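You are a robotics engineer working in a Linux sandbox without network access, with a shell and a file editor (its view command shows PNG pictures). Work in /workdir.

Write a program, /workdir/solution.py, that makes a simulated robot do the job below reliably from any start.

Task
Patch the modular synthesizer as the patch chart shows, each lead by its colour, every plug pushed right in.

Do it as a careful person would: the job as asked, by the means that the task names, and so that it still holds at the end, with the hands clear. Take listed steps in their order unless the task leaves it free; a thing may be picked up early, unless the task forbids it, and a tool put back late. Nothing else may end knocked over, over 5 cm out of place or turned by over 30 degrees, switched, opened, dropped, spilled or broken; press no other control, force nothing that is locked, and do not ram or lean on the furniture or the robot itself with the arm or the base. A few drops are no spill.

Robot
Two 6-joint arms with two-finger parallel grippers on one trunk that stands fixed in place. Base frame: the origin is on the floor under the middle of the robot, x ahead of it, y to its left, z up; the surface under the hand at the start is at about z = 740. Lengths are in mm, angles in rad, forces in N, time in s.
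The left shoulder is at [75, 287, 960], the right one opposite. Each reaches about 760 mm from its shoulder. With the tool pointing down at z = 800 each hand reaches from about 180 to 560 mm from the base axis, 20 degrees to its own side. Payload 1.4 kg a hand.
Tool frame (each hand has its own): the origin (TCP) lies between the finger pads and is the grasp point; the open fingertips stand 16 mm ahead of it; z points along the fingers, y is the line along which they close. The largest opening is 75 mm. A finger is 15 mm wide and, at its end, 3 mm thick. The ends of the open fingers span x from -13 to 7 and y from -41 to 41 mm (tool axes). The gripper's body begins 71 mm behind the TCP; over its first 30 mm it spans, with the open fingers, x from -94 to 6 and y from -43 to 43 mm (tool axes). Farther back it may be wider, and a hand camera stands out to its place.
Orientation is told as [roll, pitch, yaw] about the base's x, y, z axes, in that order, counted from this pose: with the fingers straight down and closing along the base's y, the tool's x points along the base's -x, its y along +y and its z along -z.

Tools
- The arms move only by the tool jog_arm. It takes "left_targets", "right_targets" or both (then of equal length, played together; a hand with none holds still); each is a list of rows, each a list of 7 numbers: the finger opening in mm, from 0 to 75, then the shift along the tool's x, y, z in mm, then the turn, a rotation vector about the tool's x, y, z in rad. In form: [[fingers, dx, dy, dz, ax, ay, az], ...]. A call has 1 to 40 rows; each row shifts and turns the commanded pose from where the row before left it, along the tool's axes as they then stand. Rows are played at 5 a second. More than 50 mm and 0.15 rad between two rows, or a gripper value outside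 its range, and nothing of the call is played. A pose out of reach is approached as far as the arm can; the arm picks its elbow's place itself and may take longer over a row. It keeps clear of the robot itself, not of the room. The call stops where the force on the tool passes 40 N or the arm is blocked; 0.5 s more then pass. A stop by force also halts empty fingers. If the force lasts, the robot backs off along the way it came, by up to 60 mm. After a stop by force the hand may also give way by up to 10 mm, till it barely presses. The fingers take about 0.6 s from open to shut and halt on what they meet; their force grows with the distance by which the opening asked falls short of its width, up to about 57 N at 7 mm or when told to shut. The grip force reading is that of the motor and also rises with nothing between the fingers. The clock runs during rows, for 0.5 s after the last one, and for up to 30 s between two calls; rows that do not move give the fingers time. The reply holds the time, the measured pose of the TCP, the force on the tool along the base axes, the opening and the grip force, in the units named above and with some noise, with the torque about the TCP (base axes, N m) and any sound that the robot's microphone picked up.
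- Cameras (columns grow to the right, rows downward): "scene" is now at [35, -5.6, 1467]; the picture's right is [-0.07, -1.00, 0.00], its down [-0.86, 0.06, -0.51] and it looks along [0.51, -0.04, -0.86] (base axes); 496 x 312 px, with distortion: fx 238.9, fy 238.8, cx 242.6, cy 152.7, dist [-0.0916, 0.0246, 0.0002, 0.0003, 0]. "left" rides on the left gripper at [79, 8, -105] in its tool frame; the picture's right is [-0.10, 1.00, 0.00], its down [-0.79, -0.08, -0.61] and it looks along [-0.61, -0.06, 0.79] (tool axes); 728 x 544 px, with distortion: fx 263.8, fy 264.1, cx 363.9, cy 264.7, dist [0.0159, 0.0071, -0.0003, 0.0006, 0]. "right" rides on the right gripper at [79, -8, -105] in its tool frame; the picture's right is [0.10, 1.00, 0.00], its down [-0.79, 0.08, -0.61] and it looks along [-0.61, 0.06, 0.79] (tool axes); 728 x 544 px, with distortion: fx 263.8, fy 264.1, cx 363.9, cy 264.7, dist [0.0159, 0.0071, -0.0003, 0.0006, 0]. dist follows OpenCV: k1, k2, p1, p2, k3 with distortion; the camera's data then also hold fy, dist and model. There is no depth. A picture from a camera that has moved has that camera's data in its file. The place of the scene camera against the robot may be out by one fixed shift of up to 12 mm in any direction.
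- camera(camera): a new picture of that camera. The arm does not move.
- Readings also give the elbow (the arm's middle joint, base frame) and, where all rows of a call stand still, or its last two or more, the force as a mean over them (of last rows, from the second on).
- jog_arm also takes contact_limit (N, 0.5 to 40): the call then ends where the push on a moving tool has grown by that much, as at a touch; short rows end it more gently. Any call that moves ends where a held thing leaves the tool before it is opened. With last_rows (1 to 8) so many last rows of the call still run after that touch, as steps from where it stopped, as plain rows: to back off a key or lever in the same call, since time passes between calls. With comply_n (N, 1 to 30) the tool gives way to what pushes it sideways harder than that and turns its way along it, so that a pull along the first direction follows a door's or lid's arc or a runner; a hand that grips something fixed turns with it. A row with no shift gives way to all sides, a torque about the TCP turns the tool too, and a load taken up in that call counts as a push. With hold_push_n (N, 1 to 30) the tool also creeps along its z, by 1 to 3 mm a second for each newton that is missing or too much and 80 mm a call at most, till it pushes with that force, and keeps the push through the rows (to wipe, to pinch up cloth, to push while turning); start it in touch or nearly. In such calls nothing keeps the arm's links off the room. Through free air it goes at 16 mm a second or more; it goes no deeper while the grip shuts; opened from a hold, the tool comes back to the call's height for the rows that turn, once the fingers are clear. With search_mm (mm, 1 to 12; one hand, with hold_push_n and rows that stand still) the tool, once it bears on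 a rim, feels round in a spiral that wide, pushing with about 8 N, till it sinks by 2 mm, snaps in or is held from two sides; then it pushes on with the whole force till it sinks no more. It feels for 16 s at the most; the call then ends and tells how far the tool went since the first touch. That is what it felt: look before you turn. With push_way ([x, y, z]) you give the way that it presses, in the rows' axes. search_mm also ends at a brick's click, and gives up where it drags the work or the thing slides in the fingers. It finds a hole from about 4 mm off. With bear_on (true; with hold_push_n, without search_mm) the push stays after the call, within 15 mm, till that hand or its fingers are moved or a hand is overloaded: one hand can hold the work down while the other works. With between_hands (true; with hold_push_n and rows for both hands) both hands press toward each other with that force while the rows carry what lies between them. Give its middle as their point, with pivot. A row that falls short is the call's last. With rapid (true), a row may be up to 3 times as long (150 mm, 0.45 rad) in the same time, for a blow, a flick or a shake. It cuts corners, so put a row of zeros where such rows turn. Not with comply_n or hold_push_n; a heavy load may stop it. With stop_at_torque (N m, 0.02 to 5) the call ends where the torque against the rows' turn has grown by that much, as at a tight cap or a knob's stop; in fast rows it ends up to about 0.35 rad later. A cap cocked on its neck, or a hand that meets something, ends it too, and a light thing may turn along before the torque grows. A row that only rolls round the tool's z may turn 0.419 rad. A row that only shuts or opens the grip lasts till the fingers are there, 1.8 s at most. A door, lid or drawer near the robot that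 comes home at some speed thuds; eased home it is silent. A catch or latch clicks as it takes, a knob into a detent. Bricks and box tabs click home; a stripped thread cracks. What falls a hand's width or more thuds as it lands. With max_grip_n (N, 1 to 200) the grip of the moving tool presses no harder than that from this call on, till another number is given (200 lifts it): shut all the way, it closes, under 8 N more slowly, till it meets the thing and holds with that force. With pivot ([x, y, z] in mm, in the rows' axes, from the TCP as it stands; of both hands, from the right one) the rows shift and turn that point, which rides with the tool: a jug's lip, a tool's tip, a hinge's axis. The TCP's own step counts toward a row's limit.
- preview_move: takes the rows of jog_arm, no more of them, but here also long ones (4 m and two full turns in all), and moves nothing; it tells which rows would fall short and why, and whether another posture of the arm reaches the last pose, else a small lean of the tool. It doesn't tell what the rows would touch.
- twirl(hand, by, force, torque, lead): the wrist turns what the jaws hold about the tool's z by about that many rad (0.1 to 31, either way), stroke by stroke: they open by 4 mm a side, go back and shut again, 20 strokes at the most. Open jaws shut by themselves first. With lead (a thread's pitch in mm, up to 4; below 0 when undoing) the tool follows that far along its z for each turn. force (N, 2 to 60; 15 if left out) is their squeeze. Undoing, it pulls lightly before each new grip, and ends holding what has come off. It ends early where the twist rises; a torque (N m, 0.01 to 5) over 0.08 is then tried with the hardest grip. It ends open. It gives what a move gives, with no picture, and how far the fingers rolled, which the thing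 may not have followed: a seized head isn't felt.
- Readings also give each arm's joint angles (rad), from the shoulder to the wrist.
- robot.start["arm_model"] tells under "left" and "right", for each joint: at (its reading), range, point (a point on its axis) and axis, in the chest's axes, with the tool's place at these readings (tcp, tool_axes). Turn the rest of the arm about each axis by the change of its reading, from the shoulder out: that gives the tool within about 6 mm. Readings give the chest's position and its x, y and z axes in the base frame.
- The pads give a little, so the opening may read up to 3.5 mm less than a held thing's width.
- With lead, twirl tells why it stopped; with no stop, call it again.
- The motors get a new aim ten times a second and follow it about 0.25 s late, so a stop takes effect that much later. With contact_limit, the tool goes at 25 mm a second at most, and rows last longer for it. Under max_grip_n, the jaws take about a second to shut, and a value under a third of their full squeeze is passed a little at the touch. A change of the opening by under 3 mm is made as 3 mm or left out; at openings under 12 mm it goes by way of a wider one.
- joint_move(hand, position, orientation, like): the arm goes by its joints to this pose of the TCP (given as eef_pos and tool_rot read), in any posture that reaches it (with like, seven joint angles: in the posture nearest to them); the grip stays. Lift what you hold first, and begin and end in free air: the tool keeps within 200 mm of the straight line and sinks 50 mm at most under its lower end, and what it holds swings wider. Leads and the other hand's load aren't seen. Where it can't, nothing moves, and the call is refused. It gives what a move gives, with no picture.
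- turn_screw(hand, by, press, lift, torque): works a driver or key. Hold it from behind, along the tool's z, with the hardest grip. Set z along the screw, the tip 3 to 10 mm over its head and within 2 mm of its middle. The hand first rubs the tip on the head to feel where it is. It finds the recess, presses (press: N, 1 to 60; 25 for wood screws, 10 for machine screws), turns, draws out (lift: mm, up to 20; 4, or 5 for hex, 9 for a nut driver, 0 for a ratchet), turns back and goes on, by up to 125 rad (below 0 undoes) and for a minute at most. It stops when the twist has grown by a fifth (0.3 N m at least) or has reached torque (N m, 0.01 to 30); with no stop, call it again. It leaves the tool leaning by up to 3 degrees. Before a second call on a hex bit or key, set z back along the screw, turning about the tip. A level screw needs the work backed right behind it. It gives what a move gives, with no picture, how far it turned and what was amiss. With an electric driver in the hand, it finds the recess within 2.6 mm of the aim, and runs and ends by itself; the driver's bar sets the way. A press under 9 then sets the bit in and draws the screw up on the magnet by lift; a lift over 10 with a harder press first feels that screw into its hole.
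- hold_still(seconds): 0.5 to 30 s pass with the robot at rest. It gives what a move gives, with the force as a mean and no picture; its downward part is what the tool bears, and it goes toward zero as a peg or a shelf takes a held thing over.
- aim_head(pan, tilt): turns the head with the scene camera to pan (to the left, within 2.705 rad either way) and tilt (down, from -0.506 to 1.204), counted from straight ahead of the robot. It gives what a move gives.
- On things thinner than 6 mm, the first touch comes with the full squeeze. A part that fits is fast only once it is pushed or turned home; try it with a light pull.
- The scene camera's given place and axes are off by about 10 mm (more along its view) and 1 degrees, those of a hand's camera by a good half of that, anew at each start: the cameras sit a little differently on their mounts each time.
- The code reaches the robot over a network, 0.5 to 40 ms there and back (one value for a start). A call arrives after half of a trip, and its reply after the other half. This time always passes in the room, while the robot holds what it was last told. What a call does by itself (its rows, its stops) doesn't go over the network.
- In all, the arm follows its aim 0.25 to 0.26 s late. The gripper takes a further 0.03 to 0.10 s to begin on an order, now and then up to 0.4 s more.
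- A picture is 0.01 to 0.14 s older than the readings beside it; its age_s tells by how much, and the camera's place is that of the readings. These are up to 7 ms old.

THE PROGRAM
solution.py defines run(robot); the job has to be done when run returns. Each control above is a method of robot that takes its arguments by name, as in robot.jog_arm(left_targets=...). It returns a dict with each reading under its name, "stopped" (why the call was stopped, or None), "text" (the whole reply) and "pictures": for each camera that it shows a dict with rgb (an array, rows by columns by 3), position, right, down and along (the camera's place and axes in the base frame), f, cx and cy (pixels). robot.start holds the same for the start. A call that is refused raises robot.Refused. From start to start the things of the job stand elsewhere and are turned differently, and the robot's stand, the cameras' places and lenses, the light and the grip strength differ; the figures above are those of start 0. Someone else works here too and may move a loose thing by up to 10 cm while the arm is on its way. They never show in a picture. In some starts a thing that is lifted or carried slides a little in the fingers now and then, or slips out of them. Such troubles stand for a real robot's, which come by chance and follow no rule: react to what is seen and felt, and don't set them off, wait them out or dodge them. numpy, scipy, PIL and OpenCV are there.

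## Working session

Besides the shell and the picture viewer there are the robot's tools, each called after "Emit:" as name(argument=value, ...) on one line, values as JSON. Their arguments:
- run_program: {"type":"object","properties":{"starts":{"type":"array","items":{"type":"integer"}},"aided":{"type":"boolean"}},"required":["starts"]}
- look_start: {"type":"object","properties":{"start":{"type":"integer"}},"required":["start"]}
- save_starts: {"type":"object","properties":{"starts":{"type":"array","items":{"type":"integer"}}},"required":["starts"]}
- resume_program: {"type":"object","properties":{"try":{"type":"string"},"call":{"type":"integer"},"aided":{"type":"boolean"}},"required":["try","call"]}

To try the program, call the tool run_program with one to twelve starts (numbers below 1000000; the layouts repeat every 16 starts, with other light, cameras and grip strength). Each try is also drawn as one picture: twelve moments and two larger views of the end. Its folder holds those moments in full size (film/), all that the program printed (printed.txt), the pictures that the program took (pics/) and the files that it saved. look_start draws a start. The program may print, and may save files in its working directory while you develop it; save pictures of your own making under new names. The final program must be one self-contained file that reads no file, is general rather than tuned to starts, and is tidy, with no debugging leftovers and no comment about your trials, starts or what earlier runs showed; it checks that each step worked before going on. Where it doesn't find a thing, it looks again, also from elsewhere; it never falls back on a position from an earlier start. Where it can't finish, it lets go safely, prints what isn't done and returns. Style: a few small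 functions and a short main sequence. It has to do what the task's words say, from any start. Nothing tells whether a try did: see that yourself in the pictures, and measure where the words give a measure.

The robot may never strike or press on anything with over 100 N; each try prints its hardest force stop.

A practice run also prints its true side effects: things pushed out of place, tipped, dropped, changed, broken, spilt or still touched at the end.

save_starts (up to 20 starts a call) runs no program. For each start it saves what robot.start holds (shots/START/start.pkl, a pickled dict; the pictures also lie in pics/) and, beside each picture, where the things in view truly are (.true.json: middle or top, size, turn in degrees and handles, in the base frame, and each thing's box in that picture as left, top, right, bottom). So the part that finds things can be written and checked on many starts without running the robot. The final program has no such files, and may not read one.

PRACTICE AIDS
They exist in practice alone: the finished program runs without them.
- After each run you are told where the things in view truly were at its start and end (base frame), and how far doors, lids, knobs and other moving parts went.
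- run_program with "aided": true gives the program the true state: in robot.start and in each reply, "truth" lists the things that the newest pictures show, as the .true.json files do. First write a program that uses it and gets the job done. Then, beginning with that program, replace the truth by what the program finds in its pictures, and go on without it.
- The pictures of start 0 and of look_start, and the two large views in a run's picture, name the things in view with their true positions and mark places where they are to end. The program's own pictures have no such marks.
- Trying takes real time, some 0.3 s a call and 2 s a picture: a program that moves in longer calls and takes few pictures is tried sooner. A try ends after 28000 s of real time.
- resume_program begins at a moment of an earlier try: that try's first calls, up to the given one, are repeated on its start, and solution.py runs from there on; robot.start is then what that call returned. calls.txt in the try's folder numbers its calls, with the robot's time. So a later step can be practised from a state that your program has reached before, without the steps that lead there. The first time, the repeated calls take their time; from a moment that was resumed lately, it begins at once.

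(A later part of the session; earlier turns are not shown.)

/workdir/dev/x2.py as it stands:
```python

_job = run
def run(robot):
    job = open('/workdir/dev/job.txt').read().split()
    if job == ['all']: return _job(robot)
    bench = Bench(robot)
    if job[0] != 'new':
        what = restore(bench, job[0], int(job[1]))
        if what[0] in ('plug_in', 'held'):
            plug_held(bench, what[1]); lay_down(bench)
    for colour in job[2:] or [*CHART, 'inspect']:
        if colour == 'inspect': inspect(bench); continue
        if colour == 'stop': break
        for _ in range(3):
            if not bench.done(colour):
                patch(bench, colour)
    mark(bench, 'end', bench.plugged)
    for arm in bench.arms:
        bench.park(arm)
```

```bash
cd /workdir && wc src/*.py dev/x2.py dev/dbg.py && cat src/a_geom.py src/b_world.py src/e_arm.py
```

```text
  134   737  5414 src/a_geom.py
   51   432  2815 src/b_world.py
  149  1059  8021 src/c_view.py
  152  1127  8427 src/d_plug.py
  222  1570 12518 src/e_arm.py
  148   922  7635 src/f_bench.py
  508  3164 24400 src/g_moves.py
   19    69   656 dev/x2.py
   78   597  5309 dev/dbg.py
 1461  9677 75195 total
"""Patch the modular synthesizer as its patch chart shows.

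Everything is reckoned in the panel's frame: origin in the middle of the panel's top, x toward the knobs,
y to the left, z up. Lengths are in mm.
"""
import functools
import itertools

import cv2
import numpy as np
from scipy.sparse.csgraph import dijkstra
from scipy.spatial.distance import cdist
from scipy.spatial.transform import Rotation

DOWN = np.diag([-1.0, 1.0, -1.0])
UP = np.array([0.0, 0.0, 1.0])
TRUNK = [((-500, -400, 0), (130, 400, 905)), ((-500, -60, 0), (60, 60, 2000))]    # boxes in the base frame


# ---------------------------------------------------------------- geometry

def unit(v):
    return v / (np.linalg.norm(v, axis=-1, keepdims=True) + 1e-12)


def rot(vector):
    return Rotation.from_rotvec(vector).as_matrix()


def rotvec(R):
    return Rotation.from_matrix(R).as_rotvec()


def euler(axes, *angles):
    return Rotation.from_euler(axes, np.stack(np.broadcast_arrays(*angles), -1)).as_matrix()


def pose(R, place, point=(0, 0, 0)):
    """The pose, or poses, with axes R that bring the own `point` to `place`."""
    p = place - (R @ np.asarray(point, float)[..., None])[..., 0]
    T = np.zeros(p.shape[:-1] + (4, 4))
    T[..., :3, :3], T[..., :3, 3], T[..., 3, 3] = R, p, 1
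    return T


def shifted(T, by):
    return pose(T[..., :3, :3], T[..., :3, 3] + by)


def nudged(T, d):
    return pose(rot(d[:3]) @ T[:3, :3], T[:3, 3] + d[3:])


def between(A, B):
    """The turn and the shift that lead from pose A to pose B."""
    return np.r_[rotvec(B[:3, :3] @ A[:3, :3].T), B[:3, 3] - A[:3, 3]]


def apply(T, points):
    moved = np.atleast_2d(points) @ np.swapaxes(T[..., :3, :3], -1, -2) + T[..., None, :3, 3]
    return moved[..., 0, :] if np.ndim(points) == 1 else moved


def inv(T):
    return np.linalg.inv(T)


def leaning(heading, lean):
    """Tool axes with the fingers leaning from straight down toward `heading`, the camera behind them."""
    return euler('ZY', np.radians(heading), -np.radians(lean)) @ DOWN


def grid(*axes):
    return np.stack(np.meshgrid(*axes, indexing='ij'), -1).reshape(-1, len(axes)).astype(float)


class Linkage:
    """Closed-form kinematics of one arm, in the base frame."""
    UPPER, FORE, BEND, WRIST, TCP = 264.0, 252.25, 0.2402, 74.1, np.array([44.0, 0.0, 166.3])
    LOW = np.array([-2.0, -0.4, 0.52, -1.44, 0.15, -1.98])
    HIGH = np.array([2.0, 1.95, 2.75, 1.44, 2.99, 1.98])
    LEVERS = np.array([500, 500, 400, 350, 350, 300])    # about how far the hand goes for each joint's radian
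    HAND = np.array([(0, 0, -5), (-30, 0, -35), (-50, 0, -70), (-44, 0, -120), (30, 0, -122), (80, 0, -115)])
    RADII = np.array([45, 45, 45, 45, 45, 45, 25, 48, 58, 45, 18, 26])    # of balls round the forearm, the wrist and the hand

    def __init__(self, side):
        self.foot = np.array([60.1, 300.0 * side, 960.0])

    def reach_out(self, q):
        """The elbow, the forearm's end and the wrist's centre."""
        fore = q[..., 1] + q[..., 2] - self.BEND
        angles = np.stack([q[..., 1], fore, fore + self.BEND + q[..., 3]], -1)
        lengths = np.array([self.UPPER, self.FORE, self.WRIST])
        out, up = 20 + np.cumsum(lengths * np.sin(angles), -1), np.cumsum(lengths * np.cos(angles), -1)
        return self.foot + np.stack([out * np.cos(q[..., :1]), out * np.sin(q[..., :1]), up], -1)

    def fk(self, q):
        R = euler('ZYX', q[..., 0], q[..., 1:4].sum(-1) - np.pi, np.pi / 2 - q[..., 4]) @ leaning(-np.degrees(q[..., 5]), 0)
        return pose(R, self.reach_out(q)[..., 2, :], -self.TCP)

    def balls(self, q):
        points = self.reach_out(q)
        forearm = np.linspace(points[..., 0, :], points[..., 1, :], 5, axis=-2)
        return np.concatenate([forearm, points[..., 2:, :], apply(self.fk(q), self.HAND)], -2)

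    def room(self, q, others):
        """How far the arm is from being stopped short of the trunk or of the other arm's balls."""
        balls = self.balls(q)
        gaps = (np.linalg.norm(balls[..., None, :] - others, axis=-1) - self.RADII).min(-1) - 28
        return (np.minimum(gaps, distance(balls, TRUNK)) - self.RADII).min(-1)

    def ik(self, T):
        w = apply(T, -self.TCP) - self.foot
        q1 = np.arctan2(w[..., 1], w[..., 0])
        pitch, side, roll = Rotation.from_matrix(euler('ZY', -q1, 0) @ T[..., :3, :3] @ DOWN).as_euler('YXZ').T
        out = np.hypot(w[..., 0], w[..., 1]) - 20 + self.WRIST * np.sin(pitch)
        up = w[..., 2] + self.WRIST * np.cos(pitch)
        cos = (out ** 2 + up ** 2 - self.UPPER ** 2 - self.FORE ** 2) / (2 * self.UPPER * self.FORE)
        bend = np.arccos(np.clip(cos, -1, 1)) - np.maximum(cos - 1, 0)
        q2 = np.arctan2(out, up) - np.arctan2(self.FORE * np.sin(bend), self.UPPER + self.FORE * np.cos(bend))
        q3 = bend + self.BEND
        return np.stack([q1, q2, q3, pitch + np.pi - q2 - q3, np.pi / 2 - side, -roll], -1)

    def slack(self, q):
        """How far the joints are from their nearest limit; below 0 the pose is out of reach."""
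        return np.minimum(q - self.LOW, self.HIGH - q).min(-1)

    def slopes(self, q, point):
        """How the tool's `point` moves with each joint."""
        return (apply(self.fk(q + 1e-5 * np.eye(6)), point) - apply(self.fk(q), point)).T / 1e-5


def tool_reading(reply, hand):
    return pose(euler('xyz', *reply[hand + '_tool_rot']) @ DOWN, np.array(reply[hand + '_eef_pos']))


# ---------------------------------------------------------------- the synthesizer, the plugs and the gripper

PANEL_HEIGHT, TABLE = 790.0, -50.0
JACKS = np.array([(x, 160 - 80 * module + y, 0.6) for module in range(5)
                  for x, y in ((-39.25, 20), (-39.25, -20), (-1.25, 0))])
# Each lead's jacks. In this order, no plug in the front row stands in the way of a later one in the back row.
CHART = {'red': (0, 5), 'yellow': (1, 8), 'blue': (4, 11), 'pink': (7, 14), 'green': (10, 12)}
RADIUS, SLEEVE, PIN = 5.5, 13.0, 27.0    # a plug's radius; from its sleeve's middle to the sleeve's end and the pin's tip
HOLD = np.array([-1.0, 0.0, 11.0])       # where a plug is gripped, in the tool's frame
BEHIND = 2.5                             # how far that is behind the sleeve's middle

# Obstacles are boxes, from their lowest to their highest corner: table, case, knobs, chart, tape recorder.
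FIXTURES = [((-2000, -2000, -500), (2000, 2000, TABLE)), ((-66, -215, -99), (66, 215, 1)),
            ((24, -190, -99), (44, 190, 11)), ((260, -350, -99), (400, 350, 300)), ((-150, 480, -99), (400, 900, 80))]

# Sections through a finger: z, x of its back, thickness at the front and at the back.
FINGER = [(16, -8, 3, 3), (-10, -30, 8, 9), (-38, -60, 19, 27), (-50, -95, 23, 33), (-70, -95, 23, 33)]
HOUSING = [((-94, 6), (-44, 44), (-94, -70)), ((-79, -9), (-35, 35), (-200, -94)),
           ((-9, 73), (-12, 12), (-128, -116)), ((73, 97), (-22, 22), (-128, -102))]


def gripper_blocks(gap):
    """The gripper as blocks of eight corners in the tool's frame; the camera and its stalk come last."""
    sections = np.array([[(6, 0, z), (6, front, z), (x, 0, z), (x, back, z)] for z, x, front, back in FINGER], float)
    finger = np.concatenate([sections[:-1], sections[1:]], 1) + [0, gap / 2, 0]
    return np.concatenate([finger, finger * [1, -1, 1], [grid(*box) for box in HOUSING]])


@functools.lru_cache()
def gripper_points(gap):
    u = grid(*[np.linspace(0, 1, 4)] * 3)[:, None]
    weights = np.where(grid(*[(0, 1)] * 3), u, 1 - u).prod(-1)
    return (weights @ gripper_blocks(gap)).reshape(-1, 3)


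def distance(points, boxes):
    """How far the points are outside the nearest box."""
    x, y, z = np.moveaxis(points, -1, 0).astype(np.float32, order='C')
    nearest = np.inf
    for (x0, y0, z0), (x1, y1, z1) in np.float32(boxes):
        across = np.maximum(np.maximum(x0 - x, x - x1), np.maximum(y0 - y, y - y1))
        nearest = np.minimum(nearest, np.maximum(across, np.maximum(z0 - z, z - z1)))
    return nearest


def clearance(T, gap, boxes):
    """The room that the gripper has at the poses T. Its fingertips may touch what is under them."""
    points = gripper_points(gap)
    return distance(apply(T, points) + np.outer(np.clip(points[:, 2] + 6, 0, 12), UP), boxes).min(-1)


# ---------------------------------------------------------------- the arms

GAZE = np.array([-0.26, 0, 0.97])    # from a hand's camera to the clear middle of its view, in the tool's frame


class Arm:
    """One arm. From its camera's pictures of the panel it learns its own errors: the offsets of its six joints,
    the turn and shift of its camera on the mount, and the turn and shift of the panel."""
    DOUBT = np.diag(np.r_[0.015, 0.02, 0.025, 0.04, 0.04, 0.04, [0.012] * 3, [4] * 3, 0.03, 15, 15, 4] ** 2)
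    SLIDE = np.diag(np.r_[[0] * 12, 0.06, 15, 15, 0] ** 2)    # the added doubt when the synthesizer has slid
    WOBBLE = np.diag(np.repeat([0.004, 0.8], 3) ** 2)         # what the errors don't explain of the camera's pose
    FRICTION = np.array([3, 13, 7, 7, 4, 4]) / 1000           # how far the joints trail their aim, rad
    STIFFNESS = np.array([80, 80, 80, 10, 10, 10]) * 1000     # N mm / rad
    PARKED = np.array([0.9, -0.25, 1.9, 1.2, np.pi / 2, 0])

    def __init__(self, robot, hand):
        self.robot, self.hand, self.side = robot, hand, 1 if hand == 'left' else -1
        self.linkage, self.other = Linkage(self.side), None
        self.parked = self.PARKED * [self.side, 1, 1, 1, 1, 1]
        self.read(robot.start)
        self.aim, self.gap, self.held = self.joints, 75, None
        self.given_mount = inv(tool_reading(self.reply, hand)) @ camera_pose(self.reply['pictures'][hand])
        self.given_panel = pose(np.eye(3), PANEL_HEIGHT * UP)
        self.errors, self.cov, self.sag = np.zeros(16), self.DOUBT, np.zeros(6)

    def read(self, reply):
        self.reply, self.joints = reply, self.linkage.ik(tool_reading(reply, self.hand))

    def panel(self, errors=None):
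        errors = self.errors if errors is None else errors
        return self.given_panel @ pose(rot(errors[12] * UP), errors[13:])

    def mount(self, errors=None):
        errors = self.errors if errors is None else errors
        return self.given_mount @ pose(rot(errors[6:9]), errors[9:12])

    def tool(self, joints=None, errors=None):
        errors = self.errors if errors is None else errors
        return inv(self.panel(errors)) @ self.linkage.fk((self.joints if joints is None else joints) + errors[:6])

    def camera(self, errors):
        return self.tool(None, errors) @ self.mount(errors)

    def solve(self, T):
        return self.linkage.ik(self.panel() @ T) - self.errors[:6]

    def slack(self, T):
        return self.linkage.slack(self.solve(T))

    def at(self, point=HOLD):
        return apply(self.tool(), point)

    def shoulder(self):
        return apply(inv(self.panel()), self.linkage.foot)

    def outward(self, places):
        """The headings from the shoulder to these places."""
        way = places - self.shoulder()
        return np.degrees(np.arctan2(way[..., 1], way[..., 0]))

    def width(self):
        return self.reply[self.hand + '_finger_gap']

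    def holds(self):
        return self.gap == 0 and 7.5 < self.width() < 12

    def stays(self):
        """Where the joints are while the other arm works."""
        return self.joints if self.holds() else self.parked

    def learn(self, camera, noise):
        """A Kalman step with this measured pose of the camera."""
        errors = self.errors
        for _ in range(3):
            off = between(self.camera(errors), camera)
            slopes = np.stack([off - between(self.camera(errors + d), camera) for d in 1e-5 * np.eye(16)], 1) / 1e-5
            gain = self.cov @ slopes.T @ inv(slopes @ self.cov @ slopes.T + noise)
            errors = self.errors + gain @ (off + slopes @ (errors - self.errors))
        self.errors, self.cov = errors, self.cov - gain @ slopes @ self.cov

    def look(self):
        """A view from the hand's camera, placed by the panel where that shows. It also notices if the panel has slid."""
        picture = self.robot.camera(camera=self.hand)['pictures'][self.hand]
        self.joints = self.linkage.ik(camera_pose(picture) @ inv(self.given_mount))
        view, before = View(picture, self.camera(self.errors)), self.panel()
        view.free *= cv2.erode(view.cover(apply(self.tool(), gripper_blocks(self.width())[:10])), None)
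        slopes = np.stack([between(view.T, self.camera(self.errors + d)) for d in 1e-5 * np.eye(16)], 1) / 1e-5
        for slid, limit in ((False, 14), (True, 40), (False, 40)):
            cov = self.cov + self.SLIDE * (1 if slid else 0.001)
            doubt = slopes @ cov @ slopes.T + self.WOBBLE
            fit = fit_camera(view, 3 * doubt + np.diag(np.diag(doubt)) * (not slid), 0.65 if slid else 0.42)
            off = fit and between(view.T, fit[0])
            if fit: view.off, view.chi, view.slid = off, off @ inv(doubt + fit[1]) @ off, slid
            view.placed = bool(fit) and off @ inv(doubt + fit[1]) @ off < limit
            if view.placed:
                view.T, self.cov = fit[0], cov
                self.learn(view.T, fit[1] + self.WOBBLE)
                if slid:
                    self.other.given_panel = self.panel() @ inv(before) @ self.other.given_panel
                    self.other.cov = self.other.cov + 0.03 * self.SLIDE
                break
        return view

    def rows(self, path):
        poses = self.linkage.fk(np.vstack([self.aim, path]))
        steps = inv(poses[:-1]) @ poses[1:]
        return np.c_[np.full(len(path), self.gap), steps[:, :3, 3], rotvec(steps[:, :3, :3])]

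    def grip(self, gap):
        self.gap = gap
        return play({self: [self.aim] * 5})

    def line(self, goal):
        """Poses on the way to the goal: the grip goes straight while the joints turn the tool evenly."""
        turns = self.tool(np.linspace(self.joints, self.solve(goal), 25))[:, :3, :3]
        return pose(turns, np.linspace(self.at(), apply(goal, HOLD), 25), HOLD)

    def route(self, goal, boxes, room, others):
        """Joint angles on a way to the goal, with such detours back, sideways and up as keep the strain low."""
        steps = grid(range(13), range(3), range(-1, 3), range(7)).astype(int)
        poses = shifted(self.line(goal)[2 * steps[:, 0]], steps[:, 1:] * [-55, 55 * self.side, 30] @ self.panel()[:3, :3])
        way, strain = self.solve(poses), self.strain(poses, self.gap, boxes, others, room)
        lengths = (1 + cdist(way * Linkage.LEVERS, way * Linkage.LEVERS)) * (cdist(steps, steps, 'chebyshev') == 1)
        start, end = np.flatnonzero(~steps[:, 1:].any(1))[[0, -1]]
        after = dijkstra(lengths * (1 + strain + strain[:, None]), indices=end, return_predecessors=True)[1]
        path = [after[start]]
        while path[-1] != end:
            path.append(after[path[-1]])
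        return way[path] + self.sag

    def nudge(self, goal, pace=5):
        """A straight move with allowance for the joints' friction."""
        ahead = self.sag + self.FRICTION * np.clip((self.solve(goal) - self.joints) / 0.006, -1, 1)
        return sweep({self: self.solve(self.line(goal)[4::5]) + ahead}, pace)

    def settle(self, goal, point, tolerance):
        """Bring the tool's `point` to within the tolerance of its place at the goal, in free air."""
        for _ in range(3):
            if np.linalg.norm((apply(goal, point) - self.at(point)) / tolerance) < 1:
                break
            before = self.joints
            self.nudge(goal)
            lag, moved = self.aim - self.joints, self.joints - before
            self.sag = self.sag + 0.5 * (np.abs(moved) > 0.003) * (lag - self.FRICTION * np.sign(moved) - self.sag)
            self.sag = np.clip(self.sag, lag - 1.2 * self.FRICTION, lag + 1.2 * self.FRICTION).clip(-0.03, 0.03)

    def press(self, poses, point, forces):
        """Follow the poses, a row to each, while the tool's `point` bears on what it touches with these forces."""
        way = self.solve(poses)
        ahead = self.sag + 0.7 * self.FRICTION * np.clip(np.diff(way, axis=0, prepend=way[:1]) / 0.002, -1, 1)
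        return play({self: way + ahead + forces @ self.panel()[:3, :3].T @ self.linkage.slopes(way[0], point) / self.STIFFNESS})

    def room(self, poses, others=None):
        """The arm's room at these poses, with the other arm at these joint angles or else parked."""
        return self.linkage.room(self.solve(poses), self.other.linkage.balls(self.other.parked if others is None else others))

    def strain(self, poses, gap, boxes, others=None, room=9):
        """How much the poses lack of comfortable reach and room; about 10 where either is used up."""
        lack = 1000 * np.maximum(0.1 - self.slack(poses), 0) ** 2 + np.maximum(18 - self.room(poses, others), 0) ** 2 / 25
        lack[lack < 80] += 16 * np.maximum(1 - clearance(poses[lack < 80], gap, boxes) / room, 0) ** 2
        return lack

    def aloft(self, place, pin=(0, 0, 0), others=None):
        """An easy pose with the grip at this place in the air and the held plug's pin as near as can be to that way."""
        turn, lean, roll = grid((-15, 0, 15, 30, 45), range(20, 91, 10), range(-105, 106, 15)).T
        R = leaning(self.outward(place) - self.side * turn, lean) @ euler('Z', np.radians(roll))
        poses = pose(R, place, HOLD)
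        cost = np.abs(turn) / 20 + np.abs(lean - 40) / 40 + np.abs(roll) / 60 + 2 * (self.side * roll < 0)
        return poses[np.argmin(cost - 12 * R @ self.held.axis @ pin + self.strain(poses, 10, FIXTURES[:2], others))]

    def viewpoint(self, target, boxes, unlike, turn=0, slant=25, far=280, roll=0):
        """The tool pose that shows the target above the fingertips, from elsewhere than the views that it is to be
        `unlike`, and as near as can be to the wished turn from the arm's own direction (toward its other side),
        slant from straight down, distance and roll of the camera."""
        change = grid(range(-60, 61, 15), range(-30, 31, 10), range(-40, 121, 40))
        turns, slants, fars = (change + [turn, slant, far]).T
        R = leaning(self.outward(target) - self.side * turns, slants - 15) @ rot(np.radians(roll) * GAZE)
        poses = pose(R, target, self.mount()[:3, 3] + np.outer(fars, GAZE))
        room = np.minimum(clearance(poses, 75, boxes), 30 + self.room(poses, self.other.stays()))
        cost = np.abs(change) @ [1.5, 1.5, 0.3] + 1000 * (self.slack(poses) < 0.05) + 100 * np.maximum(45 - room, 0)
        for view in unlike:
            cost += 300 * np.maximum(0.6 - np.linalg.norm(R @ GAZE - unit(target - view.T[:3, 3]), axis=1), 0)
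        return poses[np.argmin(cost)]


def play(paths):
    """Send the arms' aims along paths of joint angles, a row to each unless it is too far. True if nothing stopped them."""
    steps = np.stack([arm.rows(path)[:, 1:].reshape(-1, 2, 3) for arm, path in paths.items()])
    parts = (np.linalg.norm(steps, axis=3) / (46, 0.138)).max((0, 2)).astype(int) + 1
    paths = {arm: np.concatenate([np.linspace(a, b, n + 1)[1:] for a, b, n in zip([arm.aim, *path], path, parts)])
             for arm, path in paths.items()}
    mover = next(iter(paths))
    for rows in np.array_split(np.arange(parts.sum()), parts.sum() // 40 + 1):
        try:
            reply = mover.robot.jog_arm(**{arm.hand + '_targets': arm.rows(path[rows]).tolist() for arm, path in paths.items()})
        except mover.robot.Refused as why:
            note('REFUSED', why)
            return False
        stopped = reply['stopped'] or 'out of reach' in reply['text']
        for arm in (mover, mover.other):
            arm.read(reply)
        for arm, path in paths.items():
            arm.aim = arm.joints if stopped else path[rows[-1]]
        if stopped:
            return False
    return True


def sweep(corners, pace):
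    """Play paths through these joint angles at about `pace` mm a row, easing in and out, unless a wrist would flip over."""
    if any(np.abs(np.diff(way, axis=0)).max(initial=0) > 0.9 for way in corners.values()):
        note('FLIP')
        return False
    corners = {arm: np.vstack([arm.aim, np.clip(way, Linkage.LOW - 0.04, Linkage.HIGH + 0.04)]) for arm, way in corners.items()}
    lengths = {arm: np.r_[0, np.cumsum(np.linalg.norm(np.diff(way, axis=0) * Linkage.LEVERS, axis=1))] + 1e-9
               for arm, way in corners.items()}
    t = np.linspace(0, 1, int(1.3 * max(length[-1] for length in lengths.values()) / pace) + 3)[1:]
    share = 0.5 * t + 0.5 * t * t * (3 - 2 * t)
    return play({arm: np.stack([np.interp(share * lengths[arm][-1], lengths[arm], angles) for angles in way.T], 1)
                 for arm, way in corners.items()})
```

```bash
cd /workdir && cat src/f_bench.py
```

```text
# ---------------------------------------------------------------- looking around

PROUD = 2    # a plug that seems to stand higher than this is pushed again


def seated(jack):
    return Plug(JACKS[jack] + SLEEVE * UP, -UP)


def standing(sights, jack):
    """By how much the plug in this jack stands proud; None if no sight shows a plug there."""
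    plug = seated(jack).refit(sights, (0.1, 1.5, 4, 0.002, 0.03), 0)
    off = plug.middle - seated(jack).middle
    note('standing?', jack, off, plug.scores)
    return off[2] if plug.scores.max() > 0.5 and np.hypot(*off[:2]) < 3.5 and off[2] > -4 else None


class Bench:
    """The two arms and those of them that aren't parked; the jacks that hold a plug, with its colour; the latest views
    of the table; and the places where a plug couldn't be taken."""
    CALIBRATION = [(40, 0, 30, 300, 0), (80, 30, 35, 260, 0), (-40, 10, 60, 260, 0), (120, -20, 50, 220, 0),
                   (80, 0, 15, 250, 60), (80, 0, 15, 250, -60)]

    def __init__(self, robot):
        self.robot, self.plugged, self.proud, self.views, self.misses, self.out = robot, {}, {}, [], [], set()
        self.arms = left, right = Arm(robot, 'left'), Arm(robot, 'right')
        left.other, right.other, self.home = right, left, None

    def boxes(self, cords=False, also=()):
        """The obstacles, `also` plugs in these jacks; with `cords`, the room that the loops over the panel take up."""
        low, high = ((-20, -50, 0), (120, 50, 100)) if cords else ((-7, -7, 0), (7, 7, 45))
        return FIXTURES + [(JACKS[jack] + low, JACKS[jack] + high) for jack in (*self.plugged, *also)]

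    def jacks_of(self, colour):
        return [jack for jack in self.plugged if self.plugged[jack] == colour]

    def done(self, colour):
        return all(self.plugged.get(jack) == colour and self.proud[jack] <= PROUD for jack in CHART[colour])

    def check(self, views, jacks):
        """Note which of the plugs in these jacks stand proud, and forget those whose jack shows empty."""
        views = [view for view in views if view.placed]
        empty = [tuple(jack) for view in views for jack in hole_centres(view, view.T)[0]]
        for jack in jacks if views else ():
            proud = standing(sights_of(views, self.plugged[jack]), jack)
            if proud is not None:
                self.proud[jack] = max(self.proud[jack], proud)
            elif tuple(JACKS[jack]) in empty:
                note('EMPTY', jack)
                del self.plugged[jack]

    def park(self, arm):
        if arm in self.out:
            arm.gap = 75
            sweep({arm: arm.route(arm.tool(arm.parked), self.boxes(True), 40, arm.other.joints)}, 60)
            self.out.remove(arm)

    def go(self, arm, goal, room=40, pace=60, cords=False, avoid=()):
        """Bring the hand to the goal. The other one makes way, unless it holds a plug."""
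        if not arm.other.holds():
            self.park(arm.other)
        self.out.add(arm)
        return sweep({arm: arm.route(goal, [*self.boxes(cords), *avoid], room, arm.other.joints)}, pace)

    def go_both(self, goals):
        """Move both hands at once. True if both still hold their plugs."""
        sweep({arm: arm.route(goal, self.boxes(), 30, None) for arm, goal in goals.items()}, 40)
        return all(arm.holds() for arm in self.arms)

    def view(self, arm, target, *how, avoid=(), unlike=()):
        arm.gap = 75
        self.go(arm, arm.viewpoint(np.array(target, float), [*self.boxes(True), *avoid], unlike, *how), cords=True, avoid=avoid)
        return arm.look()

    def calibrate(self):
        """Find the panel with the head's camera and let each arm learn its errors from it. True if that worked."""
        for pan in (0, 0.5, -0.5):
            for arm in self.arms:
                self.park(arm)
                sweep({arm: [arm.parked]}, 60)
            self.robot.aim_head(pan=pan, tilt=0.95)
            picture = self.robot.camera(camera='scene')['pictures']['scene']
            fit, panel = find_panel(View(picture, camera_pose(picture)))
            for arm in self.arms:
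                arm.given_panel, arm.errors, arm.cov = panel, np.zeros(16), Arm.DOUBT
            if fit > 0.6 and all(sum(self.view(arm, (-20, y * arm.side, 0), *how).placed for y, *how in self.CALIBRATION) >= 4
                                 for arm in self.arms):
                self.home = self.arms[0].panel() if self.home is None else self.home
                return True
        return False

    def finds_panel(self):
        """True if the panel shows where it is expected, or else is found anew."""
        return self.home is not None and self.survey(-90, 0).placed or self.calibrate()

    def slid(self, points):
        """Where the points are in the frame that the panel had at first."""
        return apply(inv(self.home) @ self.arms[0].panel(), points)

    def site(self):
        """The place in front of the synthesizer that both hands reach best, and the way to the robot's left."""
        places, shoulders = grid([-150], range(-160, 161, 10), [0]), np.array([arm.shoulder() for arm in self.arms]) * [1, 1, 0]
        reach = np.linalg.norm(places[:, None] - shoulders, axis=2)
        return places[np.argmin(np.abs(reach - 440).max(1))], unit(shoulders[0] - shoulders[1])

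    def nearest(self, place, bias=0):
        """The arm on this place's side; one that is out counts as nearer by `bias`."""
        aside = apply(self.arms[0].panel(), np.array(place, float))[1]
        return max(self.arms, key=lambda arm: arm.side * aside + bias * (arm in self.out))

    def survey(self, x, y, turn=0, slant=30, far=310, unlike=()):
        view = self.view(self.nearest((x, y, 0), 240), (x, y, TABLE / 2), turn, slant, far, unlike=unlike)
        self.views = self.views[-3:] + [view]
        return view

    def loose(self, sights):
        """The plugs that the sights show on the table or on the synthesizer."""
        def allowed(points):
            missed = np.linalg.norm(points[..., None, :] - np.reshape(self.misses, (-1, 3)), axis=-1) < 15
            return (missed.sum(-1) < 2) & (self.slid(points)[..., 0] < np.where(points[..., 2] < TABLE + 15, 195, 80))

        return find_plugs(sights, (-340, -440, TABLE + RADIUS), (240, 340, 40), allowed)

    def search(self, colour):
        """Look at place after place till a loose plug of this colour shows well, also at a second look."""
        places = [(-150, 0), (-110, -220), (-130, 210), (130, -60), (60, -260), (110, 180), (-20, 0), (-250, -100), (-250, 130)]
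        for place in sorted(places, key=lambda place: colour != 'blue' or place != (130, -60)):
            sights = sights_of([self.survey(*place)], colour)
            plugs = self.loose(sights)
            note('found', *plugs)
            for plug in plugs[:1]:
                sights += sights_of([self.survey(*plug.middle[:2], 25, 20, 240, self.views[-1:])], colour)
                plugs = [plug for plug in self.loose(sights) if plug.scores[-1] > 0.55 and plug.score() > 0.65]
                note('again', *plugs)
                if plugs:
                    return plugs, sights
        return [], []

    def clutter(self, points):
        """How much lies on the table at these points, from 0 to 1."""
        amounts = np.zeros(points.shape[:-1])
        for view in self.views:
            odd = np.linalg.norm((view.tint - np.float32([0.27, -0.4])) / np.float32([0.25, 0.4]), axis=-1) > 1
            seen = view.read(view.layers((2 * np.float32(odd) - 1) * view.free), points)
            amounts = np.where(seen != 0, seen, amounts)
        return (amounts + 1) / 2
```

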